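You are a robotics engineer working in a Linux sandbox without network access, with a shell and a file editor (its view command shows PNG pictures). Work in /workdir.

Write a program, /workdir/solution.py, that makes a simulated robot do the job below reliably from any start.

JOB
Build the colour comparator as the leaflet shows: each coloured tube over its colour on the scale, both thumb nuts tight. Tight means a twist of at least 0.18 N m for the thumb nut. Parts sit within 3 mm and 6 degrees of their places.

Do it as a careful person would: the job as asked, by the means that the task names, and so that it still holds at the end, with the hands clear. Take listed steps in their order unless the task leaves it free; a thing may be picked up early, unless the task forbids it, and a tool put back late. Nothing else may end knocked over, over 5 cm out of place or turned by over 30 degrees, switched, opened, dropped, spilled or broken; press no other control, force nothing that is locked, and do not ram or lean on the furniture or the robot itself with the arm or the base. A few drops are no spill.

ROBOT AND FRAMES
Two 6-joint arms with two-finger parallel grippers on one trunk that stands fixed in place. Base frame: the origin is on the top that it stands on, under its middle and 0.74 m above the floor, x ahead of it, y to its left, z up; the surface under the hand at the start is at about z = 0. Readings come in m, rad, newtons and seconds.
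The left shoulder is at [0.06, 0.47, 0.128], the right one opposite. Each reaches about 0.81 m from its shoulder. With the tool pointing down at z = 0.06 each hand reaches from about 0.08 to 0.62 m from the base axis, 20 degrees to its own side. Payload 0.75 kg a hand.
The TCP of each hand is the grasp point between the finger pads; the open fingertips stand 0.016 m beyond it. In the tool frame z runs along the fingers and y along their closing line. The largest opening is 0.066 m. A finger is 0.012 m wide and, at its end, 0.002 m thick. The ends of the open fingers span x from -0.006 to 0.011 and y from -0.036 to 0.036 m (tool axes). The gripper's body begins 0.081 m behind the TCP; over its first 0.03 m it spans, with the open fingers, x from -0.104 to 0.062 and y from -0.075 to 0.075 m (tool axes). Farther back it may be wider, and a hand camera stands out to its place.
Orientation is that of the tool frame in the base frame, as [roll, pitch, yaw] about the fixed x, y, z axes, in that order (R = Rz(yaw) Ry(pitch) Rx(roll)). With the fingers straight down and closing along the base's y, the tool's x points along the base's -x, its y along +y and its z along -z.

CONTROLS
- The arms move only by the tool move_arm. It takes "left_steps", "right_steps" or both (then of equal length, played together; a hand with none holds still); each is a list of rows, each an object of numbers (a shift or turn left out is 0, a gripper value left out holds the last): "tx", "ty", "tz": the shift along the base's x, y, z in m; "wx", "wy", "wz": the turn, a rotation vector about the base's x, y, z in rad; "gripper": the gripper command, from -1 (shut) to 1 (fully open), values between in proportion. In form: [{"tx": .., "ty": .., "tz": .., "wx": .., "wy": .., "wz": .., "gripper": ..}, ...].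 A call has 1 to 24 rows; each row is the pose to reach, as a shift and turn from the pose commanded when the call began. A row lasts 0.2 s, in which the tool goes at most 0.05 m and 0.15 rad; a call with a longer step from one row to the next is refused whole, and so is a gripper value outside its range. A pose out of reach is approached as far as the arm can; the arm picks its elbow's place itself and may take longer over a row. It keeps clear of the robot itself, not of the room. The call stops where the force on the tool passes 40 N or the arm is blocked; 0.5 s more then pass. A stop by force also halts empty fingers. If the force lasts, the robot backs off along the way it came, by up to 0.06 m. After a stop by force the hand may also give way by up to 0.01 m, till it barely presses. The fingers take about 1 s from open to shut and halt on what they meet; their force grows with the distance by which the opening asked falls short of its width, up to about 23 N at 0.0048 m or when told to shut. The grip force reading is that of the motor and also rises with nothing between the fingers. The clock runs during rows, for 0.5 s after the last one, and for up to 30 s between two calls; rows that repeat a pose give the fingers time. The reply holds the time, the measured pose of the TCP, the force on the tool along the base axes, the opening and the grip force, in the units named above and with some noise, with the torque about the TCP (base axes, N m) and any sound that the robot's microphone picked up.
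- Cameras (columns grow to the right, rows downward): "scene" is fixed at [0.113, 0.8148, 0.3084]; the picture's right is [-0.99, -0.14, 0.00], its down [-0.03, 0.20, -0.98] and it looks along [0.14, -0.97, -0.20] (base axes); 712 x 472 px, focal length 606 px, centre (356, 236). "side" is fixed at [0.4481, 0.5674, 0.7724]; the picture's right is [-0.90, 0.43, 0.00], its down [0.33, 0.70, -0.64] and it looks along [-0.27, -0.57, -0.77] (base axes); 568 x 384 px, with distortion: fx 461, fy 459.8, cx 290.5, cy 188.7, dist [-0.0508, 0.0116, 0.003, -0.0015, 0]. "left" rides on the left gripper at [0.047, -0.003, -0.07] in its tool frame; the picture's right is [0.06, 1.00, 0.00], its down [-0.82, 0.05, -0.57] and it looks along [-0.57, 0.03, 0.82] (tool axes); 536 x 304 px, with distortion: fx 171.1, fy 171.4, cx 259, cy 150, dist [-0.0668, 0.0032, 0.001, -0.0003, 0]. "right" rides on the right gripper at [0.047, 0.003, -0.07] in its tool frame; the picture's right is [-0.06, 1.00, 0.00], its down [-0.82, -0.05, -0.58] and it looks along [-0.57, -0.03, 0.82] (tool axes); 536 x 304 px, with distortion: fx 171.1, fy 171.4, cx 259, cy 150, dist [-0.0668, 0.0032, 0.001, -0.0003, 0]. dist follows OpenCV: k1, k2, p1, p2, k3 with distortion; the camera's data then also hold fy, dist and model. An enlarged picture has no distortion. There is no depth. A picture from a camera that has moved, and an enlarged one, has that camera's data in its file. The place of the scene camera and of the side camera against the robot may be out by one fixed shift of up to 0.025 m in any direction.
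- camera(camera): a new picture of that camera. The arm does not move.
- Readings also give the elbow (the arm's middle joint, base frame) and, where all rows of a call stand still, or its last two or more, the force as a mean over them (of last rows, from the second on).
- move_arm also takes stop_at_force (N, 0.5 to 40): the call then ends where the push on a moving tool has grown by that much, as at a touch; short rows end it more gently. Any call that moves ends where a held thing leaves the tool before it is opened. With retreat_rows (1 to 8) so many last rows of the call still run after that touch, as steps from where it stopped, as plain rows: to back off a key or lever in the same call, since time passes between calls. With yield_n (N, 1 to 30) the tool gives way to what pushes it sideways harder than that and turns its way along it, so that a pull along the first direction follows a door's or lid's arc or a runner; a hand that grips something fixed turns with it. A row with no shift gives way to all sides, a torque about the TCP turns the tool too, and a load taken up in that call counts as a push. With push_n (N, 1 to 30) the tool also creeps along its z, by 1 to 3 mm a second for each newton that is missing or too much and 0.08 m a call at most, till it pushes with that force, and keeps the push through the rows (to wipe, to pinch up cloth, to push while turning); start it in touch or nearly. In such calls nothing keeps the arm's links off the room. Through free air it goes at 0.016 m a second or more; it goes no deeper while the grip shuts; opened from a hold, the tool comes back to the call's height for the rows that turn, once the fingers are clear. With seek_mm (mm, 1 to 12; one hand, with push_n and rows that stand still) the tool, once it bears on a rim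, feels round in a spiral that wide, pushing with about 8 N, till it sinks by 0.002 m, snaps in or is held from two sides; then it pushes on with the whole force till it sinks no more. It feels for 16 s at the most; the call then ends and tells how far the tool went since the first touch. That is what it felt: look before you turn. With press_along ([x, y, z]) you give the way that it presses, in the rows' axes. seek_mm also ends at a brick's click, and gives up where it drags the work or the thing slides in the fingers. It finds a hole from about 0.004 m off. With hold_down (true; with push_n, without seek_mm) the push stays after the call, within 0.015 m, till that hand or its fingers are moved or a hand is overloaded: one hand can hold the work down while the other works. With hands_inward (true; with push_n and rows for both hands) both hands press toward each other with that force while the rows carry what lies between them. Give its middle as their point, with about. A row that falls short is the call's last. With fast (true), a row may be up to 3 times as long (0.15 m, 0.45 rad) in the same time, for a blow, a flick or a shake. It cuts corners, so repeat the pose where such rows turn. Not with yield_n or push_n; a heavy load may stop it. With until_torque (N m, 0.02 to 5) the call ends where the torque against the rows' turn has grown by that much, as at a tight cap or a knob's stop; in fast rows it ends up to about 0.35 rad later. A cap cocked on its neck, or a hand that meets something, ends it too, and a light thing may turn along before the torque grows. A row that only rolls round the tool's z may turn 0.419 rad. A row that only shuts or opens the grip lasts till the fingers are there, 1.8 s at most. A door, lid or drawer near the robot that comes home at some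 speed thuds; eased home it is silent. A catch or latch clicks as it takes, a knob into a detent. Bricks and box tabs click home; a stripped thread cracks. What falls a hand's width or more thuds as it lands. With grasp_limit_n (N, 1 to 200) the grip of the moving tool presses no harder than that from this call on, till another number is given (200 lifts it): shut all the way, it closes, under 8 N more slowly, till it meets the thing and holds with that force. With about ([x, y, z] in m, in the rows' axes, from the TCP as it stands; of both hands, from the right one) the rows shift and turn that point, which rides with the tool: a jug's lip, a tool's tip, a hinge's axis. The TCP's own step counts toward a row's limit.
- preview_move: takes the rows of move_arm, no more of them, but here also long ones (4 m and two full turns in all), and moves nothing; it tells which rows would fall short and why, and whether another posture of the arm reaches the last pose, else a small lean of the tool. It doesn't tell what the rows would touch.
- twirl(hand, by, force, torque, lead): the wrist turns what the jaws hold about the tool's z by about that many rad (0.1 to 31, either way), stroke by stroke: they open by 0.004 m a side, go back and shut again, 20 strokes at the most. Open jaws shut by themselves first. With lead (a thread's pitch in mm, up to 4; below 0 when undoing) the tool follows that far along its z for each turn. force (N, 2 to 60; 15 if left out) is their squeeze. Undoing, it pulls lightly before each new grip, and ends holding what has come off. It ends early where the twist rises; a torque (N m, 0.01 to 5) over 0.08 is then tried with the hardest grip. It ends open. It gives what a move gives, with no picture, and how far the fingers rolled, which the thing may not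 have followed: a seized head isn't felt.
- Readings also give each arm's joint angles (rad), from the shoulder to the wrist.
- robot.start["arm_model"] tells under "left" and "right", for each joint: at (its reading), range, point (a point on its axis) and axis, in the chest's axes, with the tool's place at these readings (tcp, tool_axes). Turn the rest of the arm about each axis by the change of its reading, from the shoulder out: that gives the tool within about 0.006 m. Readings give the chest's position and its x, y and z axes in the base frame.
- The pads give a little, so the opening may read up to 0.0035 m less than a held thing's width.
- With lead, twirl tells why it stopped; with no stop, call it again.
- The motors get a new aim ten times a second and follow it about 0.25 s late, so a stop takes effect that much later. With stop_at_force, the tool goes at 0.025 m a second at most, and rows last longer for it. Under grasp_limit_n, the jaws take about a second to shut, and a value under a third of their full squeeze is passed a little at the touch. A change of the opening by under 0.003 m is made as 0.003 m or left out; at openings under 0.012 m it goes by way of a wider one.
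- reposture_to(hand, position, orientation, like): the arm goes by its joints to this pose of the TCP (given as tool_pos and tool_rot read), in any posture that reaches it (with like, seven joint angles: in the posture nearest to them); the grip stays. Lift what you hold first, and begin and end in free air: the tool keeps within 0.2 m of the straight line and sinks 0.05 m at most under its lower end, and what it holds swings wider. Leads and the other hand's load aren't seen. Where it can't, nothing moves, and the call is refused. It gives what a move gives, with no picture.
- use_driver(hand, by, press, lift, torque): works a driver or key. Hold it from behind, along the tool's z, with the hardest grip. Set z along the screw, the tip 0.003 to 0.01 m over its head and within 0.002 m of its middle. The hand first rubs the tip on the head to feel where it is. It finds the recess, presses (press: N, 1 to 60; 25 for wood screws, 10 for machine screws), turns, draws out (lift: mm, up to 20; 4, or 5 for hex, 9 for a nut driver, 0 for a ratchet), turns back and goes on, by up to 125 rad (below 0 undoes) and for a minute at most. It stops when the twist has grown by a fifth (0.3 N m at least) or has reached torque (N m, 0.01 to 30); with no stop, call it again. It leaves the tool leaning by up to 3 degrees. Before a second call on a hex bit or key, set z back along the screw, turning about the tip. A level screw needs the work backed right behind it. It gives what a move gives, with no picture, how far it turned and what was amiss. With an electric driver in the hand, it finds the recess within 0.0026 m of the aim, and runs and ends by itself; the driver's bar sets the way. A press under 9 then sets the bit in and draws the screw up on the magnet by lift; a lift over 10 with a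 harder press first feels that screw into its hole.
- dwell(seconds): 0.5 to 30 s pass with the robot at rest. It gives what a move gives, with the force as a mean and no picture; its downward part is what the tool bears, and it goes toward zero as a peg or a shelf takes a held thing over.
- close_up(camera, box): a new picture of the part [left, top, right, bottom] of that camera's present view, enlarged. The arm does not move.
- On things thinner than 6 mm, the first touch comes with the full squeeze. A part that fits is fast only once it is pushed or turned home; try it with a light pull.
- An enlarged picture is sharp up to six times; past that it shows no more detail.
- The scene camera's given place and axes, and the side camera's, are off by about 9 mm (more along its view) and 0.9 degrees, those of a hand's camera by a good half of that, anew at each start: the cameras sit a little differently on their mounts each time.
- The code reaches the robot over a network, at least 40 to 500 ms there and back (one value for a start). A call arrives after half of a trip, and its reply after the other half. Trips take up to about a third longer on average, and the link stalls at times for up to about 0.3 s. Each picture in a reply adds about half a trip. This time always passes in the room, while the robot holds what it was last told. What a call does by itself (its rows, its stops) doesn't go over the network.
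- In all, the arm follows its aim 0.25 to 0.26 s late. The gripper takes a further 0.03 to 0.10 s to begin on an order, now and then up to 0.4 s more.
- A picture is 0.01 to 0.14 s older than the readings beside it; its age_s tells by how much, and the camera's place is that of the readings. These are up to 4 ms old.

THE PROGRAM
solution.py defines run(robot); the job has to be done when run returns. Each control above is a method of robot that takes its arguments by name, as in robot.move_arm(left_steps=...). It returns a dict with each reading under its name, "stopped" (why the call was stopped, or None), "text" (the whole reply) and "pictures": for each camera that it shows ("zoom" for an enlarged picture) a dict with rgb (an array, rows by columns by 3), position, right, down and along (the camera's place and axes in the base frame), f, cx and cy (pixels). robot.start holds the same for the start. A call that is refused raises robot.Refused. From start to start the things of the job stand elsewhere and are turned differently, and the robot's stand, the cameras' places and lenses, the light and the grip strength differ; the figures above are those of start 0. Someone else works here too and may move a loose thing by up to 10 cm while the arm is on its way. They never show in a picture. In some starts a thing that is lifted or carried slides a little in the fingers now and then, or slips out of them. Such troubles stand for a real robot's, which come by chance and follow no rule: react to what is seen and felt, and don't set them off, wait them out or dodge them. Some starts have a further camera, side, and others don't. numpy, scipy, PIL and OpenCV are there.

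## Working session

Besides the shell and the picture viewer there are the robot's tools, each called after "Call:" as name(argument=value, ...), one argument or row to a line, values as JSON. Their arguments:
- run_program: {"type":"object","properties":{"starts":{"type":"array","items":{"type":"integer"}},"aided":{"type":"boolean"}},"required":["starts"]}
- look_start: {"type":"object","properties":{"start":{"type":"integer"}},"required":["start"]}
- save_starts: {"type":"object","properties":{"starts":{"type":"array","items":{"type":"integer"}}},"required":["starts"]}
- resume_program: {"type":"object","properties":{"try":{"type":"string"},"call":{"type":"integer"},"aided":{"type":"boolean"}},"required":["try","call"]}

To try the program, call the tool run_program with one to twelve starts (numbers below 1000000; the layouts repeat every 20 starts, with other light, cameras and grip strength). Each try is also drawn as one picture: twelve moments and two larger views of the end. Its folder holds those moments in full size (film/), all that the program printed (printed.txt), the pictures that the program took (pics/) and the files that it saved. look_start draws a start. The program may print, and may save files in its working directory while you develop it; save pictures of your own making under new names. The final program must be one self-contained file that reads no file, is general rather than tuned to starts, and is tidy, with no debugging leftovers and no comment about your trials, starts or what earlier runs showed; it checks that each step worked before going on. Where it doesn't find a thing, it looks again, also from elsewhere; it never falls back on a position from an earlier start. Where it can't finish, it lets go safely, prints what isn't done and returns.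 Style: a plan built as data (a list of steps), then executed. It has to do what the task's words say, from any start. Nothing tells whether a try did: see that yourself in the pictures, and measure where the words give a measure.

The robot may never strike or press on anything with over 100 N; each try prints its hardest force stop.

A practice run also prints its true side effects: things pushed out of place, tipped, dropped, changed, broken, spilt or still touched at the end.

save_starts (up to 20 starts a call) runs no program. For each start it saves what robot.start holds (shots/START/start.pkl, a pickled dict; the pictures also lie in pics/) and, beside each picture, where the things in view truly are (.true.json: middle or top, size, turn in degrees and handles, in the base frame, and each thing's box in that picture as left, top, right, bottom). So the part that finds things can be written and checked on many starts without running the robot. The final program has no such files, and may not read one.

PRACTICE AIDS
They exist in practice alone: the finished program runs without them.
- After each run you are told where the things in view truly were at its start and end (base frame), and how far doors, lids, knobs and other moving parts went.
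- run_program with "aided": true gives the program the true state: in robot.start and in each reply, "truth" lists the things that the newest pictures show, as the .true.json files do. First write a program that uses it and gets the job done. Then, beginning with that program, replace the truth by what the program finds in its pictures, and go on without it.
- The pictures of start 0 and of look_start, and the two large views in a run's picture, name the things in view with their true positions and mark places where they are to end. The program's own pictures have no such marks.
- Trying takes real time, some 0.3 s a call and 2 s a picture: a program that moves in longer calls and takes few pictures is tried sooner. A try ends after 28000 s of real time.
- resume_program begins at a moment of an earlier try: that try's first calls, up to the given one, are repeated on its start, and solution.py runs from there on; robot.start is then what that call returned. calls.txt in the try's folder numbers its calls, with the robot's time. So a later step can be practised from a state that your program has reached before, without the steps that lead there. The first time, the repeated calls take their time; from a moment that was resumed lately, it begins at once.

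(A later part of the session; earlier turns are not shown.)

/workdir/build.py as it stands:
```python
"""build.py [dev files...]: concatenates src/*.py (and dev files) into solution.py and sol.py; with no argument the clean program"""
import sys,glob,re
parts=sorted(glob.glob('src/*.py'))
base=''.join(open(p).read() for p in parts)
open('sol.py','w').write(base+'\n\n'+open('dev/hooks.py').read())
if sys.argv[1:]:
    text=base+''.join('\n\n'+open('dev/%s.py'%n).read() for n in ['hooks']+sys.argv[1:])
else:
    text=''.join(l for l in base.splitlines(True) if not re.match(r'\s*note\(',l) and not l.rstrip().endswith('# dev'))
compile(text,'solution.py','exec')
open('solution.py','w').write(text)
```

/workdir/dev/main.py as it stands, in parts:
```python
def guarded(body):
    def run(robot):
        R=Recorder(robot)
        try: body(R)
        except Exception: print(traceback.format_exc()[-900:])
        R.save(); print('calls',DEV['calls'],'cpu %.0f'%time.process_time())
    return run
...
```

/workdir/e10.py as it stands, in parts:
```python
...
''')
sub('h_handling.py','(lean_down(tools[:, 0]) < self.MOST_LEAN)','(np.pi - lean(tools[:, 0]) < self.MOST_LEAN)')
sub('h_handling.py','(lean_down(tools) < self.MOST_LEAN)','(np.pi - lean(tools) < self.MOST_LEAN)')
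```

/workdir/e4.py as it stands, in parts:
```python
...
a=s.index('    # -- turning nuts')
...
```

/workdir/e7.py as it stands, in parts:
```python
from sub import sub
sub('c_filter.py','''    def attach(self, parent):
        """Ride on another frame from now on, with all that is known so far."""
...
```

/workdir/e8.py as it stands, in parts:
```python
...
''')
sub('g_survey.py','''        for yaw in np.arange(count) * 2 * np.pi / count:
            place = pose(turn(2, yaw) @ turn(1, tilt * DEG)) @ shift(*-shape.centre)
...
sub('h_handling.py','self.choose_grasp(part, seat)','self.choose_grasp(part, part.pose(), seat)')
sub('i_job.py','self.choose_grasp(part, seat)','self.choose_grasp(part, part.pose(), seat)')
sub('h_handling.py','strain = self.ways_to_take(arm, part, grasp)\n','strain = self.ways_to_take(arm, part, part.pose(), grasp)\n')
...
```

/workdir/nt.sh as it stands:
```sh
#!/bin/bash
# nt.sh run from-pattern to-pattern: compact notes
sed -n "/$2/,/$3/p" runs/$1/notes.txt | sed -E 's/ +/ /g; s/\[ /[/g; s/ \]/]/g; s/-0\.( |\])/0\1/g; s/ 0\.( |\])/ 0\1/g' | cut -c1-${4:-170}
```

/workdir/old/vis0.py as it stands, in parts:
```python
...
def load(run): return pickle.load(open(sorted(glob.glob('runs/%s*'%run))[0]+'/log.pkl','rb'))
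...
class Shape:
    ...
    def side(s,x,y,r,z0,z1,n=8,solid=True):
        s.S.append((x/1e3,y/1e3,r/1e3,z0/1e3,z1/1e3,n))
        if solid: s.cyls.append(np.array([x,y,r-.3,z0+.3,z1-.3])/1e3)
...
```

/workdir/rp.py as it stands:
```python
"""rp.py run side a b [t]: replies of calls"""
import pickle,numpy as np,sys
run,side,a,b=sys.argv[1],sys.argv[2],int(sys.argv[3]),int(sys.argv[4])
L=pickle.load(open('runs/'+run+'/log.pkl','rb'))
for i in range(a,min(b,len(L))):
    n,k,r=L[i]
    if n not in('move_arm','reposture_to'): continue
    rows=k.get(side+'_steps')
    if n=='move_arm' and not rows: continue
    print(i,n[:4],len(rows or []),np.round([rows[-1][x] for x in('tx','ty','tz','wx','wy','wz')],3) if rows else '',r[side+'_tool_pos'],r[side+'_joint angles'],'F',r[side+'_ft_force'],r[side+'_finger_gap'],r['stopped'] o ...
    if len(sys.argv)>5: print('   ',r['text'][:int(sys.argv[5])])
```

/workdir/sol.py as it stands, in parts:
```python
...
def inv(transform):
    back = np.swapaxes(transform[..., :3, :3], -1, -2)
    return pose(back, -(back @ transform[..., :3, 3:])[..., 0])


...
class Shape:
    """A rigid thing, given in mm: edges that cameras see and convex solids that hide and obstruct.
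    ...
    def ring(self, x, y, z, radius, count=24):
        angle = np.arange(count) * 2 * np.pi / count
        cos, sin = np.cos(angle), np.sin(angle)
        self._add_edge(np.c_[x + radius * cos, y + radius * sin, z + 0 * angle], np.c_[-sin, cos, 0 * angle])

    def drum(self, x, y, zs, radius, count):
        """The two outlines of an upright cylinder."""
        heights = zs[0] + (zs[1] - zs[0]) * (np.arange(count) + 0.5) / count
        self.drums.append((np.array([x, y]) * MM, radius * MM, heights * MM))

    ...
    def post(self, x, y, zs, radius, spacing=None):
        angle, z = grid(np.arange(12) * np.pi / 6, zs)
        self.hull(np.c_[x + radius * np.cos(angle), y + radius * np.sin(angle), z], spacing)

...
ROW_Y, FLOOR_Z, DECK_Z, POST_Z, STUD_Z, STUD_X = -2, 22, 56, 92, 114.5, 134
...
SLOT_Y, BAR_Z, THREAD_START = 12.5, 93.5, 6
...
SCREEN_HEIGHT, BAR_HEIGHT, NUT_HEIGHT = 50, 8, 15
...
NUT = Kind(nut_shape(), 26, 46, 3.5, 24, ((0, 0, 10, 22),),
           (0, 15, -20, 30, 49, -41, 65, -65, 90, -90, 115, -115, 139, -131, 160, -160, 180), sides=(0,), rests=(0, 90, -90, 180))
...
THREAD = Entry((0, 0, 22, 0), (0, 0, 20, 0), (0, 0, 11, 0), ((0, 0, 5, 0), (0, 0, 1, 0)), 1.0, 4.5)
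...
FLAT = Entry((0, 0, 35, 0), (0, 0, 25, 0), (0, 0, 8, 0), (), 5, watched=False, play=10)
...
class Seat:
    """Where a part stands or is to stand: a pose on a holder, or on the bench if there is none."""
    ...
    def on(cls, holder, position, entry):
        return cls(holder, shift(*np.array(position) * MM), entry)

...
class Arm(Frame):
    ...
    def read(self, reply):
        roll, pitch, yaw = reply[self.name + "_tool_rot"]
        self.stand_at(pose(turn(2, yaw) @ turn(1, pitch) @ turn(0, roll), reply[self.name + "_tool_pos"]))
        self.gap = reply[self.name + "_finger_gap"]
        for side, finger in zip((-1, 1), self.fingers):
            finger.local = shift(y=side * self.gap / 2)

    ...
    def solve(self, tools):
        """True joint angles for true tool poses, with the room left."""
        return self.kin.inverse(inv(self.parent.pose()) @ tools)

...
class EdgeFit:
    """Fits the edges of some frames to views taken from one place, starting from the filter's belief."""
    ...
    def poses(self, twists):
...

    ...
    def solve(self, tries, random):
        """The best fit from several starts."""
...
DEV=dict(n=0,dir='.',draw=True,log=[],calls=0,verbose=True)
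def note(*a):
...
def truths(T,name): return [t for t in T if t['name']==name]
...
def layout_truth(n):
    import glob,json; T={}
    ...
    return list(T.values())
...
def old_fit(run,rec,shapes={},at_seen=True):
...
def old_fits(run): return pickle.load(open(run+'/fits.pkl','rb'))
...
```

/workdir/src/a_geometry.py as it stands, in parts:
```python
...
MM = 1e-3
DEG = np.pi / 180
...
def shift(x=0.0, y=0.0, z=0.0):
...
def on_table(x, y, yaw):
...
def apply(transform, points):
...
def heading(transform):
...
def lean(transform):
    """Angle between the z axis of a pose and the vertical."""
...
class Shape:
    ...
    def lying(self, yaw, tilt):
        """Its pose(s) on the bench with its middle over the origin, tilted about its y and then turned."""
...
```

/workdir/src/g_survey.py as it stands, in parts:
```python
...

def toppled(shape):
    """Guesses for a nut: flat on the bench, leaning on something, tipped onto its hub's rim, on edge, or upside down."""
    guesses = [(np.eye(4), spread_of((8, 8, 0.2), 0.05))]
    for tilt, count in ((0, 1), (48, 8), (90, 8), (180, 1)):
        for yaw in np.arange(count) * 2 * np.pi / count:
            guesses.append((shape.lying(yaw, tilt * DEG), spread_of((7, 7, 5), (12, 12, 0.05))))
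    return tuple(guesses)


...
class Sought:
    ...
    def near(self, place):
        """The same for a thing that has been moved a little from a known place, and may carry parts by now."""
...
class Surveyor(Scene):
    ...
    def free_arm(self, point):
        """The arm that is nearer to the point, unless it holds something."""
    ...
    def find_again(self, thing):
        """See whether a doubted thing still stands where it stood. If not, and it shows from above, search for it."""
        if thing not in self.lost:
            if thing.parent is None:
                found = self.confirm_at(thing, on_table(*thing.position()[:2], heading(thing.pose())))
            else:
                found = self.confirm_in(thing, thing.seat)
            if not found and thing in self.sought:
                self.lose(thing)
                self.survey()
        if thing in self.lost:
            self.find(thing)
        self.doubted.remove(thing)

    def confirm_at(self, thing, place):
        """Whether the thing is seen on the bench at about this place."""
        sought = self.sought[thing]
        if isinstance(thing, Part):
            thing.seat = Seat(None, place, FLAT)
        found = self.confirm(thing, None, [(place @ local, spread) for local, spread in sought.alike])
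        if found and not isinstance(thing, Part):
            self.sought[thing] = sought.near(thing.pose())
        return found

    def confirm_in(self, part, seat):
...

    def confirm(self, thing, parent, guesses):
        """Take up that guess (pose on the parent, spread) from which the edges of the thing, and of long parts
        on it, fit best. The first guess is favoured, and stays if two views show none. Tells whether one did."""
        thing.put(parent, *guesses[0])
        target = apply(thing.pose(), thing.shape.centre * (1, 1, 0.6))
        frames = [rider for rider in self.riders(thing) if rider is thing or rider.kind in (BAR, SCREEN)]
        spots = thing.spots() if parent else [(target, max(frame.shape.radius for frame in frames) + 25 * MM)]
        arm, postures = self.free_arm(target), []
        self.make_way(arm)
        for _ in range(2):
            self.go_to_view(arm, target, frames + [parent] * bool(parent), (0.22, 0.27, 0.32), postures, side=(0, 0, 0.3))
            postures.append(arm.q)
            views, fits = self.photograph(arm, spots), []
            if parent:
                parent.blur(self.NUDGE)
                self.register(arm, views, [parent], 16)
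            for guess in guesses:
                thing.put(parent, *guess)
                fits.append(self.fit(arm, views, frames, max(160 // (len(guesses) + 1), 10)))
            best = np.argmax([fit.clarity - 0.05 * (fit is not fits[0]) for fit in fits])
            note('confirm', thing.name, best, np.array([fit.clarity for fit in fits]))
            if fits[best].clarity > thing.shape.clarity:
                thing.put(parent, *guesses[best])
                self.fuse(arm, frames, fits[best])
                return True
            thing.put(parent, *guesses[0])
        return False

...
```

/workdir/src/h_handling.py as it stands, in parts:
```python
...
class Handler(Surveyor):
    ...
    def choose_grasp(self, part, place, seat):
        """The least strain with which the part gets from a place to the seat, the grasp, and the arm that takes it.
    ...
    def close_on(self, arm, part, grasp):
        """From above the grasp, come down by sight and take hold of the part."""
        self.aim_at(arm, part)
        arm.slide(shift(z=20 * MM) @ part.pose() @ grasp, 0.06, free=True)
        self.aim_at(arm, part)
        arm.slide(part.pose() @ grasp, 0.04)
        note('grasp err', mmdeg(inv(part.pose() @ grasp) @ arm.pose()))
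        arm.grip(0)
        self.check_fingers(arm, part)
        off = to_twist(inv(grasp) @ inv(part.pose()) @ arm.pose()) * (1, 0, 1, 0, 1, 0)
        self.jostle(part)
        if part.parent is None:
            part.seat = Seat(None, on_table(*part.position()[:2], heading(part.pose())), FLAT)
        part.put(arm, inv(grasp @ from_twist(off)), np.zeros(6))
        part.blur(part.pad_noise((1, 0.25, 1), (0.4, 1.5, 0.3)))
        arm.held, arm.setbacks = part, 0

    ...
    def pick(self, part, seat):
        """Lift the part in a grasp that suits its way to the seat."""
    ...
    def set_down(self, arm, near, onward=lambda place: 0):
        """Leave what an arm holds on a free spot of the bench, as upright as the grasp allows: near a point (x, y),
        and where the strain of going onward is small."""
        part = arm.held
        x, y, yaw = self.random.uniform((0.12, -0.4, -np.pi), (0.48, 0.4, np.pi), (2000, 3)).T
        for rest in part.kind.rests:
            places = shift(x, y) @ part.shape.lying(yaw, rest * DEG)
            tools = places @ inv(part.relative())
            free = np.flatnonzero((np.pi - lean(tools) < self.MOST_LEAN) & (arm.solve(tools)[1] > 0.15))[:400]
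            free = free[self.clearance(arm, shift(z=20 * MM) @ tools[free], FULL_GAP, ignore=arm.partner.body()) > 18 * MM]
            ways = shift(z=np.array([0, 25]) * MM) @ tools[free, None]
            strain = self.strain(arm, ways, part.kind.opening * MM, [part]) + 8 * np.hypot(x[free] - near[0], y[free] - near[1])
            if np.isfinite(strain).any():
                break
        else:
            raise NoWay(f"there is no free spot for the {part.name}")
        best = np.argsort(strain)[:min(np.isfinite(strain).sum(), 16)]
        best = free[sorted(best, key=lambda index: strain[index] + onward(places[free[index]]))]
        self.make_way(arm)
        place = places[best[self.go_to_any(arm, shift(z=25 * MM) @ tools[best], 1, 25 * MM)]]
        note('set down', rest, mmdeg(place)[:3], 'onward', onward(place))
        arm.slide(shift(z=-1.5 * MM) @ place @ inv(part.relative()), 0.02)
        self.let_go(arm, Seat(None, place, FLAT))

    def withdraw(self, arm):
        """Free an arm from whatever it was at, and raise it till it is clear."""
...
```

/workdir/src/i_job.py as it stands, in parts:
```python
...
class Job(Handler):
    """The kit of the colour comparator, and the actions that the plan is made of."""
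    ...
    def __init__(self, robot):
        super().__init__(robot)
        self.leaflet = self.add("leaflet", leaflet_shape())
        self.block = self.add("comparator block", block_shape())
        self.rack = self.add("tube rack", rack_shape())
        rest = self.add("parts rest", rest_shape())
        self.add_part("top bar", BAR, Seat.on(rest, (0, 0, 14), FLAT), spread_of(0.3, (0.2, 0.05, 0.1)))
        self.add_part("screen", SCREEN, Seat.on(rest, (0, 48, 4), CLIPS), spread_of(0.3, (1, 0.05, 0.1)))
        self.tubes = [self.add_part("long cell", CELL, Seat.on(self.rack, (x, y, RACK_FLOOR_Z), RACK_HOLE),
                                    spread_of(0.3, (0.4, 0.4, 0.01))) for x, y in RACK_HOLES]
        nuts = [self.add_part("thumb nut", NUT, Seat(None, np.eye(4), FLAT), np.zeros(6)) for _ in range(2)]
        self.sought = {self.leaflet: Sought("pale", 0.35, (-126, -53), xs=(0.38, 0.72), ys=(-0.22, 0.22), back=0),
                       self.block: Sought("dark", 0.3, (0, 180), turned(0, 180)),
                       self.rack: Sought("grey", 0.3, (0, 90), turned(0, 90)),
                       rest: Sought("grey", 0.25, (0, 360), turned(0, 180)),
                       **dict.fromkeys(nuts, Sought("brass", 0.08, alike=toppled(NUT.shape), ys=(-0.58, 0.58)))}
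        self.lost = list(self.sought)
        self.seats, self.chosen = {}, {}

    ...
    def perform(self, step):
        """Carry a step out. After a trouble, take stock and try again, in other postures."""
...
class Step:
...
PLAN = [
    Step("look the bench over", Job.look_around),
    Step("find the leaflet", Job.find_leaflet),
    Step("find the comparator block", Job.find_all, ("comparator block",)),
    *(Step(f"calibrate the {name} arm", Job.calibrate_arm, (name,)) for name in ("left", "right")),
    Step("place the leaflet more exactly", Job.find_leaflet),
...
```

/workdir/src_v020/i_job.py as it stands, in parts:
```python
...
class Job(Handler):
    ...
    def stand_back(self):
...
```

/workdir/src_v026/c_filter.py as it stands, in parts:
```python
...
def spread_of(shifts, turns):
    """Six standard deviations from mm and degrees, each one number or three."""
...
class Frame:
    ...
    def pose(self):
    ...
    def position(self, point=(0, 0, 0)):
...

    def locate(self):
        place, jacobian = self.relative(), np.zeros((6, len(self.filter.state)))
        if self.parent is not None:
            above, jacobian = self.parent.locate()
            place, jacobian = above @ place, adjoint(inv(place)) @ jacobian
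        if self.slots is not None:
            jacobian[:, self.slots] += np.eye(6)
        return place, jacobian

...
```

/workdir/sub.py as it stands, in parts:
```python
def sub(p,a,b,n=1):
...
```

View /workdir/v/a.png

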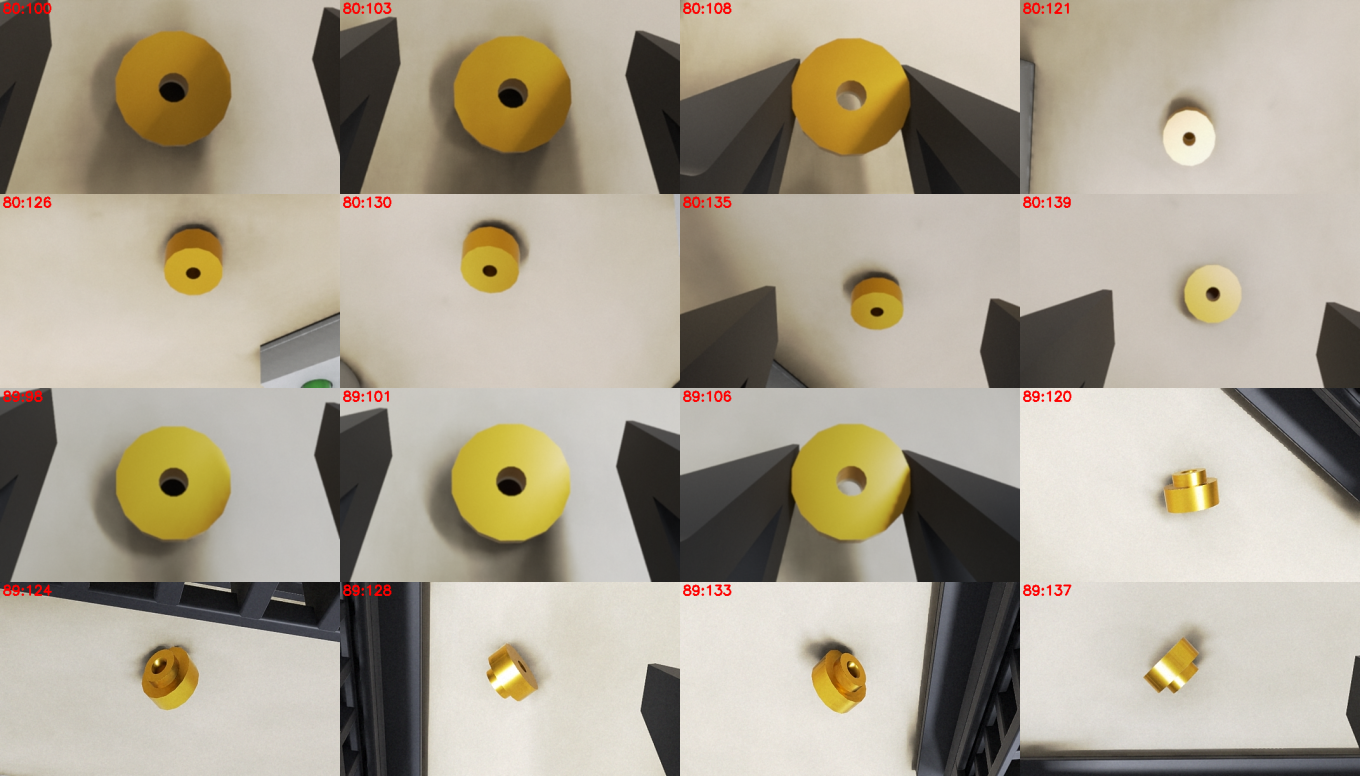

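```bash
cd /workdir && export OMP_NUM_THREADS=1; python3 rp.py 027_start80 left 104 118 | cut -c1-190; python3 rp.py 027_start89 left 102 115 | cut -c1-190; cat > t16.py <<'EOF'
import sys; sys.path.insert(0,'dev')
from fake import *
for n in (12,19,3): print(n,[t['centre'] for t in layout_truth(n) if 'nut' in t['name']],[(t['centre'],t['yaw']) for t in layout_truth(n) if t['name'] in('top bar','comparator block')])
EOF
python3 build.py main; python3 t16.py; sed -n '/#### 3/,/#### 7/p' v/f1/notes.txt | tail -8
```

```text
104 move 6 [ 0.    -0.    -0.02   0.     0.002  0.002] [0.4069, -0.0466, 0.0177] [0.827, 0.782, 0.0, 1.241, 0.784, 0.737, 1.878] F [0.8, -0.9, 2.6] 0.0461 
105 move 2 [0. 0. 0. 0. 0. 0.] [0.407, -0.0459, 0.0166] [0.826, 0.784, 0.0, 1.241, 0.784, 0.738, 1.878] F [-4.6, 4.4, 3.8] 0.0238 
106 move 7 [ 0.002 -0.003  0.043 -0.021 -0.021 -0.003] [0.4074, -0.0456, 0.0357] [0.826, 0.756, 0.0, 1.22, 0.738, 0.78, 1.934] F [-0.6, -0.7, -5.0] 0.0238 
110 move 24 [-0.178  0.154  0.083  0.331 -1.119 -2.269] [0.2337, 0.1072, 0.1453] [1.134, 0.084, 0.0, 1.752, -0.021, 1.164, 0.195] F [-1.1, 2.5, 1.3] 0.0238 
111 move 24 [-0.101  0.048 -0.041 -0.773  0.709 -2.714] [0.1303, 0.1554, 0.104] [1.129, 0.475, 0.0, 1.585, 0.386, 1.911, -2.754] F [-3.0, 6.8, 0.6] 0.0232 
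112 move 4 [ 0.02  -0.043 -0.048  0.007 -0.002  0.003] [0.1524, 0.1121, 0.0556] [1.126, 0.696, 0.0, 1.363, 0.384, 1.906, -2.756] F [-4.4, 8.8, 1.0] 0.0232 
113 move 11 [-0.005  0.003 -0.029  0.01   0.01  -0.004] [0.1498, 0.114, 0.0289] [1.129, 0.738, 0.0, 1.388, 0.379, 1.85, -2.775] F [0.3, -0.7, 2.5] 0.0232 
114 move 2 [ 0.003 -0.001  0.006 -0.013 -0.011  0.003] [0.1499, 0.1136, 0.0284] [1.129, 0.738, 0.0, 1.388, 0.379, 1.847, -2.775] F [1.6, -4.9, -1.3] 0.0232 
115 move 2 [0. 0. 0. 0. 0. 0.] [0.1499, 0.1137, 0.0284] [1.129, 0.738, 0.0, 1.388, 0.379, 1.845, -2.773] F [2.6, -5.3, -1.2] 0.0352 
116 move 6 [ 0.001 -0.002  0.029 -0.012 -0.008  0.004] [0.1502, 0.1139, 0.0497] [1.129, 0.705, 0.0, 1.374, 0.382, 1.899, -2.754] F [-0.1, -0.4, -5.6] 0.0352 
117 repo 0  [0.1504, 0.1135, 0.0496] [1.129, 0.705, 0.0, 1.374, 0.382, 1.895, -2.754] F [-1.1, 1.4, -0.6] 0.0352 
102 move 7 [-0.003  0.004 -0.024  0.013  0.013  0.001] [0.3118, -0.0348, 0.0152] [0.89, 0.726, 0.0, 1.353, 0.836, 0.969, 1.407] F [-0.3, 0.2, 2.8] 0.046 
103 move 2 [0. 0. 0. 0. 0. 0.] [0.3118, -0.0347, 0.0143] [0.89, 0.728, 0.0, 1.354, 0.834, 0.969, 1.412] F [-1.1, 2.0, 4.7] 0.0246 
104 move 7 [ 0.004 -0.004  0.04  -0.023 -0.021  0.005] [0.3124, -0.0341, 0.0336] [0.89, 0.696, 0.0, 1.335, 0.803, 1.005, 1.464] F [0.0, -1.6, -5.9] 0.0246 
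108 move 24 [ 0.089  0.032  0.056 -0.264 -1.48  -2.131] [0.4018, -0.0032, 0.1058] [0.867, 0.6, 0.0, 1.152, 0.267, 1.045, -0.754] F [-7.6, 8.2, -0.8] 0.0246 
109 move 13 [-0.121 -0.012 -0.068 -0.388  0.17  -0.949] [0.28, -0.0178, 0.0459] [0.862, 0.737, 0.0, 1.293, 0.904, 1.279, -1.976] F [1.1, -0.9, 1.9] 0.0246 
110 move 10 [ 0.003 -0.004 -0.023 -0.014 -0.008  0.   ] [0.2829, -0.021, 0.0197] [0.86, 0.792, 0.0, 1.285, 0.922, 1.248, -2.023] F [-1.6, 2.9, 1.9] 0.0246 
111 move 2 [-0.001 -0.     0.005  0.001 -0.009 -0.003] [0.2829, -0.0211, 0.0197] [0.86, 0.792, 0.0, 1.285, 0.922, 1.248, -2.021] F [-2.1, 2.0, 1.0] 0.0246 
112 move 2 [0. 0. 0. 0. 0. 0.] [0.283, -0.0212, 0.0198] [0.86, 0.792, 0.0, 1.285, 0.922, 1.248, -2.021] F [-3.8, 3.7, -0.1] 0.0345 
113 move 6 [ 0.001 -0.001  0.033 -0.01  -0.009  0.001] [0.2846, -0.0215, 0.0424] [0.86, 0.761, 0.0, 1.258, 0.899, 1.286, -1.96] F [1.9, -1.8, -4.9] 0.0345 
114 repo 0  [0.2846, -0.0216, 0.0427] [0.86, 0.761, 0.0, 1.258, 0.899, 1.286, -1.962] F [-2.7, 3.0, -0.5] 0.0345 
12 [[0.153, -0.134, 0.008], [0.032, -0.136, 0.008]] [([0.232, -0.045, 0.057], -87.0), ([0.178, -0.256, 0.018], 176.0)]
19 [[0.229, -0.235, 0.008], [0.489, -0.018, 0.008]] [([0.258, -0.063, 0.057], -168.0), ([0.304, -0.306, 0.018], 175.0)]
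3 [[0.452, -0.443, 0.008], [0.201, -0.353, 0.008]] [([0.279, -0.042, 0.057], -118.0), ([0.313, -0.233, 0.018], 179.0)]
[75] grasp err [-0.  0.  0.  0.  0.  0.]
[77] in hand [ 0.  0. -0.  0. -0.  0.] gap 24.8
[77] relay
[80] set down -90 [189.77  40.73  13.  ] onward 3.7910782854020457
[85] == thumb_nut left strain 3.8 tilt 49 at [-4.73  0.   20.79]
[88] no way False
[88] TROUBLE the left arm found no free way
[88] #### 7
```

```bash
cd /workdir && cat > e11.py <<'EOF'
from sub import sub
sub('h_handling.py','shift(z=-1.5 * MM) @ place','shift(z=-5 * MM) @ place')
sub('g_survey.py','''def toppled(shape):
    """Guesses for a nut: flat on the bench, leaning on something, tipped onto its hub's rim, on edge, or upside down."""
    guesses = [(np.eye(4), spread_of((8, 8, 0.2), 0.05))]
    for tilt, count in ((0, 1), (48, 8), (90, 8), (180, 1)):
        for yaw in np.arange(count) * 2 * np.pi / count:
            guesses.append((shape.lying(yaw, tilt * DEG), spread_of((7, 7, 5), (12, 12, 0.05))))
    return tuple(guesses)
''','''def toppled(shape, doubt):
    """Guesses, within doubt mm, for a nut that stands flat, leans on something, has tipped onto its hub's rim,
    lies on edge, or upside down."""
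    guesses = [(np.eye(4), spread_of((doubt, doubt, 0.2), 0.05))]
    for tilt, count in ((0, 1), (48, 8), (90, 8), (180, 1)):
        for yaw in np.arange(count) * 2 * np.pi / count:
            guesses.append((shape.lying(yaw, tilt * DEG), spread_of((doubt, doubt, doubt), (12, 12, 0.05))))
    return tuple(guesses)
''')
sub('i_job.py','toppled(NUT.shape)','toppled(NUT.shape, 7)')
sub('g_survey.py','''        """Whether the thing is seen on the bench at about this place."""
        sought = self.sought[thing]
        if isinstance(thing, Part):
            thing.seat = Seat(None, place, FLAT)
        found = self.confirm(thing, None, [(place @ local, spread) for local, spread in sought.alike])
        if found and not isinstance(thing, Part):
            self.sought[thing] = sought.near(thing.pose())
        return found
''','''        """Whether the thing is seen on the bench at about this place. How a nut lies shows only from the side."""
        def placed(guesses):
            return [(place @ local, spread) for local, spread in guesses]

        if not self.confirm(thing, None, placed(self.sought[thing].alike)):
            return False
        if not isinstance(thing, Part):
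            self.sought[thing] = self.sought[thing].near(thing.pose())
            return True
        place = thing.footing()
        thing.seat = Seat(None, place, FLAT)
        aside = self.free_arm(place[:3, 3]).kin.shoulder - place[:3, 3]
        return self.confirm(thing, None, placed(toppled(thing.shape, 2)), 0.4 * (aside / np.linalg.norm(aside) + (0, 0, 0.7)))
''')
sub('g_survey.py','''on_table(*thing.position()[:2], heading(thing.pose())))''','''thing.footing())''')
sub('h_handling.py','''on_table(*part.position()[:2], heading(part.pose()))''','''part.footing()''')
sub('g_survey.py','def confirm(self, thing, parent, guesses):','def confirm(self, thing, parent, guesses, side=(0, 0, 0.3)):')
sub('g_survey.py','postures, side=(0, 0, 0.3))','postures, side)')
sub('c_filter.py','''    def locate(self):
''','''    def footing(self):
        """The upright pose on the bench under its middle."""
        return on_table(*apply(self.pose(), self.shape.centre * (0, 0, 1))[:2], heading(self.pose()))

    def locate(self):
''')
EOF
python3 e11.py; cat > dev/flip.py <<'EOF'
def stage(job,nut,tilts,rests,nxt=None):
    seat=job.seats['left stud']
    def onward(place):
        k=nut.kind; nut.kind=replace(NUT,tilts=nxt or NUT.tilts); s=job.choose_grasp(nut,place,seat)[0]; nut.kind=k; return s
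    nut.kind=replace(NUT,tilts=tilts,rests=rests)
    try: job.pick(nut,seat); job.set_down(nut.parent,job.MIDDLE,onward)
    except Trouble as e:
        note('TROUBLE staging',e); job.withdraw(job.left); job.withdraw(job.right)
    nut.kind=NUT
    if nut.parent is None: job.doubted=[nut]; job.find_again(nut); note('STAGED %.0f'%(lean(nut.pose())/DEG))
def body(robot):
    job=Job(robot)
    for step in PLAN[:9]: job.perform(step)
    job.seats={n:Seat.on(job.block,(s*STUD_X,ROW_Y,BAR_Z+BAR_HEIGHT+THREAD_START),THREAD) for n,s in(('left stud',-1),('right stud',1))}
    nuts=[t for t in job.things if t.name=='thumb nut']
    for nut,stud in zip(nuts,job.seats):
        note('STEP stage')
        job.chosen[stud]=nut
        for k in range(5):
            t=lean(nut.pose())/DEG
            if t>150 or nut.parent: break
            if t<60: stage(job,nut,(49,-41),(90,-90),(139,-131))
            else: stage(job,nut,(139,-131),(180,))
        note('STEP recover')
        job.perform(Step('x',Job.install,('thumb nut',stud)))
    job.stand_back()
run=guarded(body)
EOF
python3 build.py main flip
```

```text
(no output)
```

Call:
run_program(
  starts=[80,89],
  aided=true,
)

```text
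start 80: the program ran to its end; ended at 738 s after 497 calls; force stops 0; side effects: none; picture: runs/028_start80/film.png
truly, at the start (base frame, m): comparator block middle [0.275, -0.053, 0.057], turned -99.0 degrees; red standard tube middle [0.232, 0.264, 0.04], turned -60.0 degrees; orange standard tube middle [0.155, 0.277, 0.04], turned -60.0 degrees; yellow standard tube middle [0.284, 0.294, 0.04], turned -60.0 degrees; green standard tube middle [0.205, 0.191, 0.04], turned -60.0 degrees; teal standard tube middle [0.257, 0.221, 0.04], turned -60.0 degrees; blue standard tube middle [0.18, 0.234, 0.04], turned -60.0 degrees; purple standard tube middle [0.207, 0.307, 0.04], turned -60.0 degrees; long sample cell middle [0.259, 0.337, 0.064], turned -60.0 degrees; long sample cell middle [0.309, 0.251, 0.064], turned -60.0 degrees; milky screen middle [0.331, -0.308, 0.029], turned 179.0 degrees; top bar middle [0.332, -0.26, 0.018], turned 179.0 degrees; thumb nut middle [0.219, -0.402, 0.008], turned 1.0 degrees; thumb nut middle [0.404, -0.057, 0.008], turned 106.0 degrees; tube block middle [0.232, 0.264, 0.014], turned -60.0 degrees; parts rest middle [0.331, -0.283, 0.01], turned 179.0 degrees
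truly, at the end (base frame, m): comparator block middle [0.275, -0.053, 0.057], turned -99.0 degrees; red standard tube middle [0.232, 0.264, 0.04], turned -60.0 degrees; orange standard tube middle [0.155, 0.277, 0.04], turned -60.0 degrees; yellow standard tube middle [0.284, 0.294, 0.04], turned -60.0 degrees; green standard tube middle [0.205, 0.191, 0.04], turned -60.0 degrees; teal standard tube middle [0.257, 0.221, 0.04], turned -60.0 degrees; blue standard tube middle [0.18, 0.234, 0.04], turned -60.0 degrees; purple standard tube middle [0.207, 0.307, 0.04], turned -60.0 degrees; long sample cell middle [0.259, 0.337, 0.064], turned -60.0 degrees; long sample cell middle [0.309, 0.251, 0.064], turned -60.0 degrees; milky screen middle [0.331, -0.308, 0.029], turned 179.0 degrees; top bar middle [0.332, -0.26, 0.018], turned 179.0 degrees; thumb nut middle [0.253, -0.185, 0.115], turned -91.0 degrees; thumb nut middle [0.293, 0.079, 0.115], turned 134.0 degrees; parts rest middle [0.331, -0.283, 0.01], turned 179.0 degrees; tube block middle [0.232, 0.264, 0.014], turned -60.0 degrees
calls 497 cpu 139

start 89: the program ran to its end; ended at 371 s after 220 calls; force stops 0; side effects: none; picture: runs/028_start89/film.png
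truly, at the start (base frame, m): comparator block middle [0.193, -0.062, 0.057], turned -93.0 degrees; red standard tube middle [0.152, 0.228, 0.04], turned -85.0 degrees; orange standard tube middle [0.088, 0.272, 0.04], turned -85.0 degrees; yellow standard tube middle [0.212, 0.233, 0.04], turned -85.0 degrees; green standard tube middle [0.097, 0.173, 0.04], turned -85.0 degrees; teal standard tube middle [0.157, 0.178, 0.04], turned -85.0 degrees; blue standard tube middle [0.092, 0.222, 0.04], turned -85.0 degrees; purple standard tube middle [0.148, 0.278, 0.04], turned -85.0 degrees; long sample cell middle [0.207, 0.283, 0.064], turned -85.0 degrees; long sample cell middle [0.216, 0.184, 0.064], turned -85.0 degrees; milky screen middle [0.204, -0.362, 0.029], turned 169.0 degrees; top bar middle [0.213, -0.315, 0.018], turned 169.0 degrees; thumb nut middle [0.102, -0.179, 0.008], turned -46.0 degrees; thumb nut middle [0.308, -0.041, 0.008], turned -39.0 degrees; leaflet middle [0.502, -0.038, 0.133], turned -98.0 degrees; tube block middle [0.152, 0.228, 0.014], turned -85.0 degrees
truly, at the end (base frame, m): comparator block middle [0.193, -0.062, 0.057], turned -93.0 degrees; red standard tube middle [0.152, 0.228, 0.04], turned -85.0 degrees; orange standard tube middle [0.088, 0.272, 0.04], turned -85.0 degrees; yellow standard tube middle [0.212, 0.233, 0.04], turned -85.0 degrees; green standard tube middle [0.097, 0.173, 0.04], turned -85.0 degrees; teal standard tube middle [0.157, 0.178, 0.04], turned -85.0 degrees; blue standard tube middle [0.092, 0.222, 0.04], turned -85.0 degrees; purple standard tube middle [0.148, 0.278, 0.04], turned -85.0 degrees; long sample cell middle [0.207, 0.283, 0.064], turned -85.0 degrees; long sample cell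 middle [0.216, 0.184, 0.064], turned -85.0 degrees; milky screen middle [0.204, -0.362, 0.029], turned 169.0 degrees; top bar middle [0.213, -0.315, 0.018], turned 169.0 degrees; thumb nut middle [0.102, -0.179, 0.008], turned -46.0 degrees; thumb nut middle [0.338, 0.116, 0.012], turned -31.0 degrees; tube block middle [0.152, 0.228, 0.014], turned -85.0 degrees; parts rest middle [0.209, -0.337, 0.01], turned 169.0 degrees
trouble: no arm can bring the thumb nut to its place
trouble: no arm can bring the thumb nut to its place
trouble: no arm can bring the thumb nut to its place
trouble: no arm can bring the thumb nut to its place
trouble: no arm can bring the thumb nut to its place
trouble: no arm can bring the thumb nut to its place
trouble: no arm can bring the thumb nut to its place
^^^^^^^
  File "solution.py", line 2159, in install
    self.transfer(self.chosen[place], seat)
    ~~~~~~~~~~~~~^^^^^^^^^^^^^^^^^^^^^^^^^^
  File "solution.py", line 1928, in transfer
    self.pick(part, seat)
    ~~~~~~~~~^^^^^^^^^^^^
  File "solution.py", line 1870, in pick
    raise Trouble(f"no arm can bring the {part.name} to its place")
<run_path>.Trouble: no arm can bring the thumb nut to its place

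The above exception was the direct cause of the following exception:

Traceback (most recent call last):
  File "solution.py", line 2353, in run
    try: body(R)
         ~~~~^^^
  File "solution.py", line 2384, in body
    job.perform(Step('x',Job.install,('thumb nut',stud)))
    ~~~~~~~~~~~^^^^^^^^^^^^^^^^^^^^^^^^^^^^^^^^^^^^^^^^^^
  File "solution.py", line 2182, in perform
    raise Trouble(str(trouble)) from trouble
<run_path>.Trouble: no arm can bring the thumb nut to its place

calls 220 cpu 72
```

```bash
cd /workdir && export OMP_NUM_THREADS=1; for s in 80 89; do ./nt.sh 028_start$s 'STEP stage' 'zzzz' 170 | grep -v -E ' fit |miss|own view|grasp err|in hand|short|match' | sed -E 's/ 0\.[0-4][0-9]?/ ./g; s/\[0\.[0-4][0-9]?/[./'; python3 tw.py 028_start$s 90 900 nut; done
```

```text
[103] STEP stage
[103] == thumb_nut left strain 3.5 tilt 41 at [6.76 0 16.23]
[122] set down -90 [411.64 -18.77 13.] onward 25.390129877853283
[134] confirm thumb nut 14 [. . . . . . . . . . 0.6 0.66 . 0.69 0.76 . . . .]
[138] confirm thumb nut 10 [. . . . . . 0.62 . . . 0.78 . . 0.58 0.61 . . . .]
[138] STAGED 90
[138] == thumb_nut right strain 26.6 tilt 131 at [4.73 0 -5.79]
[155] set down 180 [198.64 -54.99 15.] onward 25.49937827924111
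[164] confirm thumb nut 0 [0.68 . . . . . . . 0.52 . . . . . . . . . .]
[169] confirm thumb nut 1 [. 0.88 . . . . . . . . . . . . . . . . 0.7]
[173] confirm thumb nut 1 [0.74 0.85 . 0.53 0.61 0.58 . . . . . . . . . . . . 0.76]
[173] STAGED 0
[173] TROUBLE staging no arm can bring the thumb nut to its place
[179] confirm thumb nut 1 [0.64 0.79 . . . . . . . . . . . . . . . . 0.7]
[183] confirm thumb nut 1 [0.6 0.75 . . . . . . 0.59 . . . . . . . . . 0.71]
[183] STAGED 5
[183] TROUBLE staging no arm can bring the thumb nut to its place
[189] confirm thumb nut 0 [0.66 0.69 . . . . . . . . . . . . . . . . .]
[193] confirm thumb nut 0 [0.72 . . . . . . . . . . . . . . . . . 0.74]
[197] confirm thumb nut 0 [0.77 0.8 . . . . . . . 0.51 . . . . . . . . 0.73]
[197] STAGED 0
[197] == thumb_nut right strain 3.4 tilt 41 at [6.76 0 16.23]
[212] set down -90 [402.45 37.14 13.] onward 25.257353512106704
[223] confirm thumb nut 14 [. . . . . . . . . . 0.52 . . . 0.7 0.55 . 0.54 .]
[227] confirm thumb nut 10 [. . . . . . . . . . 0.75 . . . 0.52 . . . .]
[227] STAGED 90
[227] STEP recover
[227] == thumb_nut left strain 4.9 tilt 49 at [-4.73 0 20.79]
[250] ANEW 1 1
[256] ANEW 1 1
[262] ANEW 1 1
[268] ANEW 1 1
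[273] ANEW 1 1
[278] ANEW 1 1
[286] seated True [. . -1.01 -0.03 . 0]
[286] STEP stage
[286] == thumb_nut right strain 3.9 tilt 41 at [6.76 0 16.23]
[305] set down -90 [425.04 106.82 13.] onward 25.2001317125593
[316] confirm thumb nut 14 [. . . . . . . . . . . . . 0.82 0.83 0.82 . . .]
[320] confirm thumb nut 14 [. . . . . . . . . . . 0.63 . . 0.74 . . . .]
[320] STAGED 90
[320] == thumb_nut left strain 26.3 tilt 131 at [4.73 0 -5.79]
[337] set down 180 [348.19 125.64 15.] onward 25.504367817984686
[346] confirm thumb nut 0 [0.66 . . . . . . . . . . . . . . . . . .]
[350] confirm thumb nut 18 [0.66 0.75 . . . . . . . . . . . . . . . . 0.77]
[354] confirm thumb nut 1 [0.59 0.74 . . . . . . 0.7 . . . . . . . . . 0.72]
[354] STAGED 5
[354] TROUBLE staging no arm can bring the thumb nut to its place
[360] confirm thumb nut 18 [0.57 . . . . . . . . . . . . . . . . . 0.69]
[364] confirm thumb nut 0 [0.67 0.55 . . . . . . . 0.5 . . . . . . . . 0.65]
[398] confirm thumb nut 18 [0.65 0.73 . . . . . . . . . . . . . . . . 0.77]
[402] confirm thumb nut 1 [0.62 0.79 0.54 0.55 . . . . . . . . . . . . . . 0.72]
[402] STAGED 5
[402] TROUBLE staging no arm can bring the thumb nut to its place
[408] confirm thumb nut 18 [. 0.74 . . . . . . . . . . . . . . . . 0.75]
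[412] confirm thumb nut 5 [0.64 0.75 . . 0.74 0.75 . . . . . . . . . . . . 0.74]
[412] STAGED 12
[412] == thumb_nut left strain 6.4 tilt 41 at [6.76 0 16.23]
[425] no way False
[427] set down -90 [422.63 85.11 13.] onward 25.41796482153726
[436] confirm thumb nut 15 [. . . . . . . . . . . . . . 0.51 0.67 . 0.56 .]
[440] confirm thumb nut 17 [. . . . . . . . . . 0.73 0.71 . 0.5 . . . 0.74 .]
[444] confirm thumb nut 14 [. . . . . . . . . . 0.51 . . . 0.75 0.73 . . .]
[444] STAGED 90
[444] STEP recover
[444] == thumb_nut right strain 4.1 tilt 49 at [-4.73 0 20.79]
[493] seated True [-0.02 -0.18 -1.67 . . 0]
90:(219, -402, 8, 0) 90:(404, -57, 8, 0) 118:(404, -55, 26, 1) 133:(408, -10, 12, 90) 151:(406, -10, 34, 90) 163:(193, -54, 8, 180) 209:(194, -54, 29, 180) 222:(398, 25, 12, 90) 239:(400, 25, 33, 90) 247:(294, 78, 136, 0) 253:(293, 80, 127, 0) 259:(293, 80, 125, 1) 265:(294, 80, 131, 1) 270:(294, 80, 119, 0) 275:(294, 79, 116, 0) 301:(220, -402, 32, 0) 315:(414, 101, 12, 90) 333:(414, 103, 34, 90) 424:(342, 127, 29, 179) 435:(421, 98, 12, 90) 458:(420, 96, 27, 89) 466:(252, -187, 137, 0) 472:(253, -185, 127, 0) 477:(252, -185, 121, 0) 482:(253, -185, 117, 0) 492:(253, -185, 115, 0)
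[96] STEP stage
[96] == thumb_nut left strain 3.4 tilt 41 at [6.76 0 16.23]
[114] set down -90 [338.78 71.55 13.] onward 25.160175938420117
[123] confirm thumb nut 15 [. . . . . . . . . . . . . 0.77 0.74 0.77 . . .]
[127] confirm thumb nut 14 [. . . . . . . . . . 0.6 . . 0.75 0.8 . . 0.6 .]
[127] STAGED 90
[127] == thumb_nut left strain 26.7 tilt 131 at [4.73 0 -5.79]
[142] set down 180 [289.43 -39.94 15.] onward 25.537606013341907
[153] confirm thumb nut 1 [0.72 0.83 . . . . . . . . 0.5 . . 0.51 . . . . 0.82]
[157] confirm thumb nut 1 [0.81 0.88 . . . 0.52 0.7 0.6 0.62 . . . . . . . . . 0.85]
[157] STAGED 0
[157] TROUBLE staging no arm can bring the thumb nut to its place
[163] confirm thumb nut 0 [0.76 . . . 0.5 . . . . . . . . . . . . . .]
[167] confirm thumb nut 0 [0.79 0.84 . . . 0.67 0.76 0.62 0.66 . . . . . . . . . 0.82]
[167] STAGED 0
[167] == thumb_nut left strain 3.5 tilt 41 at [6.76 0 16.23]
[185] set down -90 [339.63 109.11 13.] onward 25.08178256736862
[194] confirm thumb nut 17 [. . . . . . . . . . 0.72 0.72 . . 0.65 . . 0.73 .]
[198] confirm thumb nut 3 [. . . 0.79 . . . 0.6 . . 0.61 0.6 . . 0.56 0.63 . . .]
[198] STAGED 89
[198] TROUBLE staging no arm can bring the thumb nut to its place
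[204] confirm thumb nut 16 [. . . . . . . . . . . . 0.63 . . . 0.82 0.8 .]
[208] confirm thumb nut 6 [. . . . . . 0.83 . . . . . . . 0.61 0.62 . . .]
[208] STAGED 90
[208] STEP recover
[208] TROUBLE no arm can bring the thumb nut to its place
[210] TROUBLE no arm can bring the thumb nut to its place
[212] TROUBLE no arm can bring the thumb nut to its place
[214] TROUBLE no arm can bring the thumb nut to its place
[216] TROUBLE no arm can bring the thumb nut to its place
[218] TROUBLE no arm can bring the thumb nut to its place
[220] TROUBLE no arm can bring the thumb nut to its place
91:(102, -179, 8, 0) 91:(308, -41, 8, 0) 110:(309, -41, 28, 1) 122:(334, 77, 12, 90) 139:(334, 77, 34, 90) 152:(280, -40, 8, 180) 181:(280, -41, 28, 180) 193:(338, 116, 12, 90)
```

```bash
cd /workdir && export OMP_NUM_THREADS=1; python3 - <<'EOF'
import re,cv2,numpy as np
ims=[]
for run,calls in (('028_start80',(169,173,354)),('028_start89',(153,157))):
    N=open('runs/%s/notes.txt'%run).read().split('\n')
    for c in calls:
        F=[int(l.split()[2]) for l in N if l.startswith('[%d] fit'%c)]; col=[]
        for k in (1,18):
            im=cv2.imread('runs/%s/fit%03d.jpg'%(run,F[k]))[:,1072:]
            g=(im[...,1]>200)&(im[...,0]<80)&(im[...,2]<80); y,x=np.median(np.argwhere(g),0).astype(int)
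            im=np.pad(im,((130,130),(130,130),(0,0)))[y:y+260,x:x+260]; col.append(cv2.resize(im,(310,310),interpolation=cv2.INTER_CUBIC))
        ims.append(np.vstack(col))
cv2.imwrite('v/a.png',np.hstack(ims))
EOF
```

```text
(no output)
```

View /workdir/v/a.png

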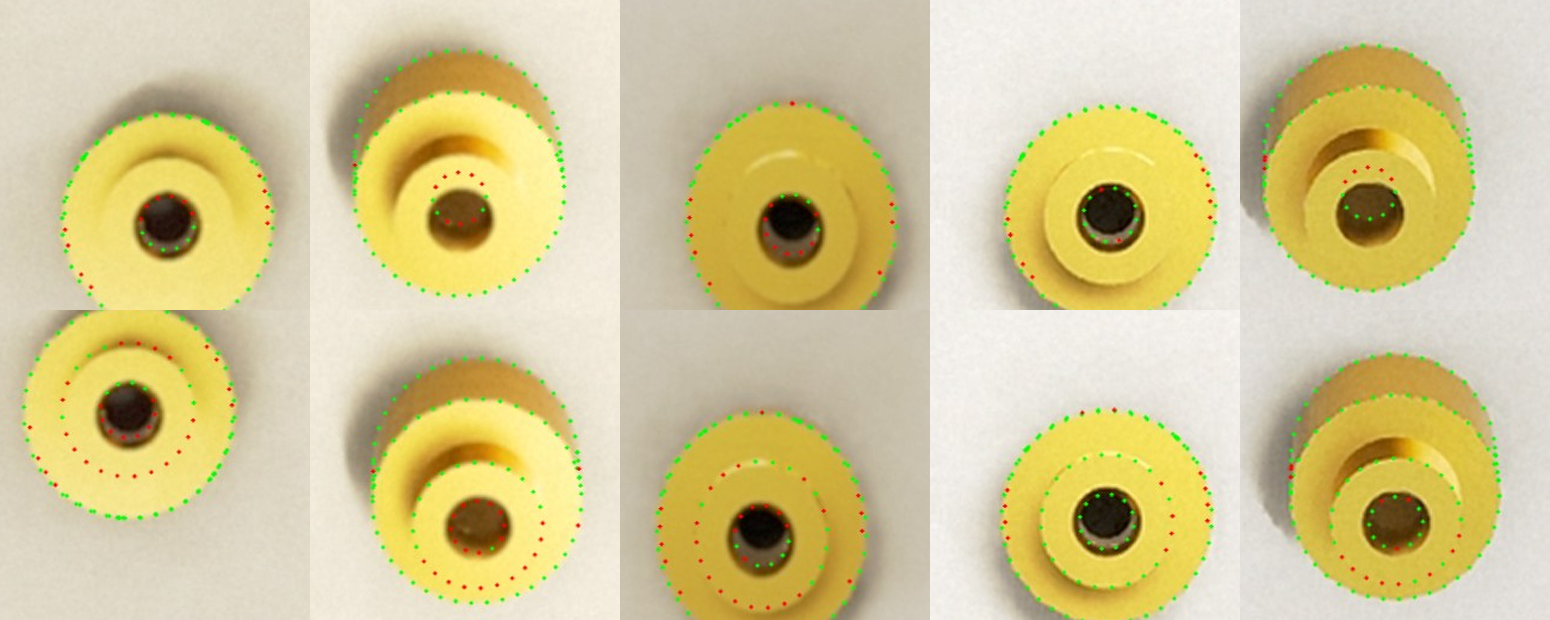

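```bash
cd /workdir && export OMP_NUM_THREADS=1; cat > t17.py <<'EOF'
from sol import *
import re,sys,collections
DEV['draw']=False; DEV['dir']='v'; EdgeFit.solve=_solve if '_solve' in globals() else EdgeFit.solve
import sol; EdgeFit.solve=sol._solve
def shp(rh,nh,nhub,nhead=40):
    shape=Shape(0.7)
    for z in (5, NUT_HEIGHT): shape.ring(0,0,z,13,nhead)
    shape.ring(0,0,0,8,nhub); shape.ring(0,0,0,rh,nh); shape.ring(0,0,15,3.3,nh)
    shape.drum(0,0,(5,15),13,5); shape.post(0,0,(5,15),13,7); shape.post(0,0,(0,5),8.2,7); return shape
S=[shp(4,24,12),shp(4,32,12,32)][int(sys.argv[1])]
rng=np.random.default_rng(0); out=collections.defaultdict(list)
for run in ('runs/028_start80','runs/028_start89'):
    F=collections.defaultdict(list)
    for f in old_fits(run):
        if f['places'][f['frames'][0]][0]=='thumb nut': F[f['call']].append(f)
    L=pickle.load(open(run+'/log.pkl','rb'))
    for c,fs in F.items():
        if len(fs)!=19: continue
        r=fs[0]; base=[p[1] for p in r['places'] if p[0]==''][0]; P=inv(base)@r['places'][r['frames'][0]][1]
        t=min(truths(L[c][2]['truth'],'thumb nut'),key=lambda t:np.hypot(*(t['centre'][:2]-P[:2,3])))
        d=inv(base)[:3,3]-t['centre']; ang=np.arccos(d[2]/np.linalg.norm(d))/DEG
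        tight=np.sqrt(r['spread'][0,0])<0.005
        if not tight: continue
        cl=np.zeros(4)
        for k,f in enumerate(fs):
            if t['tilt']!=90 and k not in(0,1,18,2,4,6,8): continue
            fit=old_fit(run,f,{'thumb nut':S},at_seen=False).solve(10,rng); tl=lean(inv(base)@fit.poses[0])/DEG
            j=0 if tl<25 else 1 if tl<70 else 2 if tl<135 else 3; cl[j]=max(cl[j],fit.clarity)
        out[t['tilt']].append('%d@%.0f:%s'%(c,ang,'/'.join('%.0f'%(100*x) for x in cl)))
for k,v in sorted(out.items()): print(k,*v)
EOF
python3 t17.py 0 > v/o0.txt & python3 t17.py 1 > v/o1.txt; wait; cat v/o0.txt v/o1.txt
```

```text
Traceback (most recent call last):
  File "/workdir/t17.py", line 20, in <module>
    t=min(truths(L[c][2]['truth'],'thumb nut'),key=lambda t:np.hypot(*(t['centre'][:2]-P[:2,3])))
ValueError: min() iterable argument is empty
Traceback (most recent call last):
  File "/workdir/t17.py", line 20, in <module>
    t=min(truths(L[c][2]['truth'],'thumb nut'),key=lambda t:np.hypot(*(t['centre'][:2]-P[:2,3])))
ValueError: min() iterable argument is empty
```

```bash
cd /workdir && export OMP_NUM_THREADS=1; sed -i "s/truths(L\[c\]\[2\]\['truth'\],'thumb nut')/truths(L[c][2]['truth']+L[c-1][2]['truth'],'thumb nut') or [dict(centre=P[:3,3],tilt=-1)]/" t17.py; python3 t17.py 0 > v/o0.txt & python3 t17.py 1 > v/o1.txt; wait; cat v/o0.txt v/o1.txt
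```

```text
-1 354@8:78/38/0/75 402@8:73/42/0/78 412@8:75/42/0/85
0 95@28:90/57/0/61 103@7:87/35/0/56 88@27:94/60/0/63 96@8:93/35/42/64
90 138@29:46/46/81/46 227@13:37/34/74/30 320@28:36/43/72/34 444@12:40/38/77/27 127@28:47/46/79/38 198@12:31/30/66/28 208@11:31/34/76/33
180 173@28:75/54/0/87 183@8:75/39/0/74 197@12:79/40/34/79 157@27:81/62/0/91 167@27:80/73/0/90
-1 354@8:73/38/0/74 402@8:76/40/31/81 412@8:60/44/0/86
0 95@28:89/54/37/54 103@7:88/31/33/54 88@27:92/47/0/54 96@8:92/38/0/58
90 138@29:42/43/83/29 227@13:31/36/71/41 320@28:33/46/64/35 444@12:34/36/74/33 127@28:43/44/74/29 198@12:34/31/72/22 208@11:34/37/69/27
180 173@28:64/52/0/83 183@8:68/44/0/74 197@12:77/42/0/78 157@27:71/63/0/90 167@27:70/66/0/88
```

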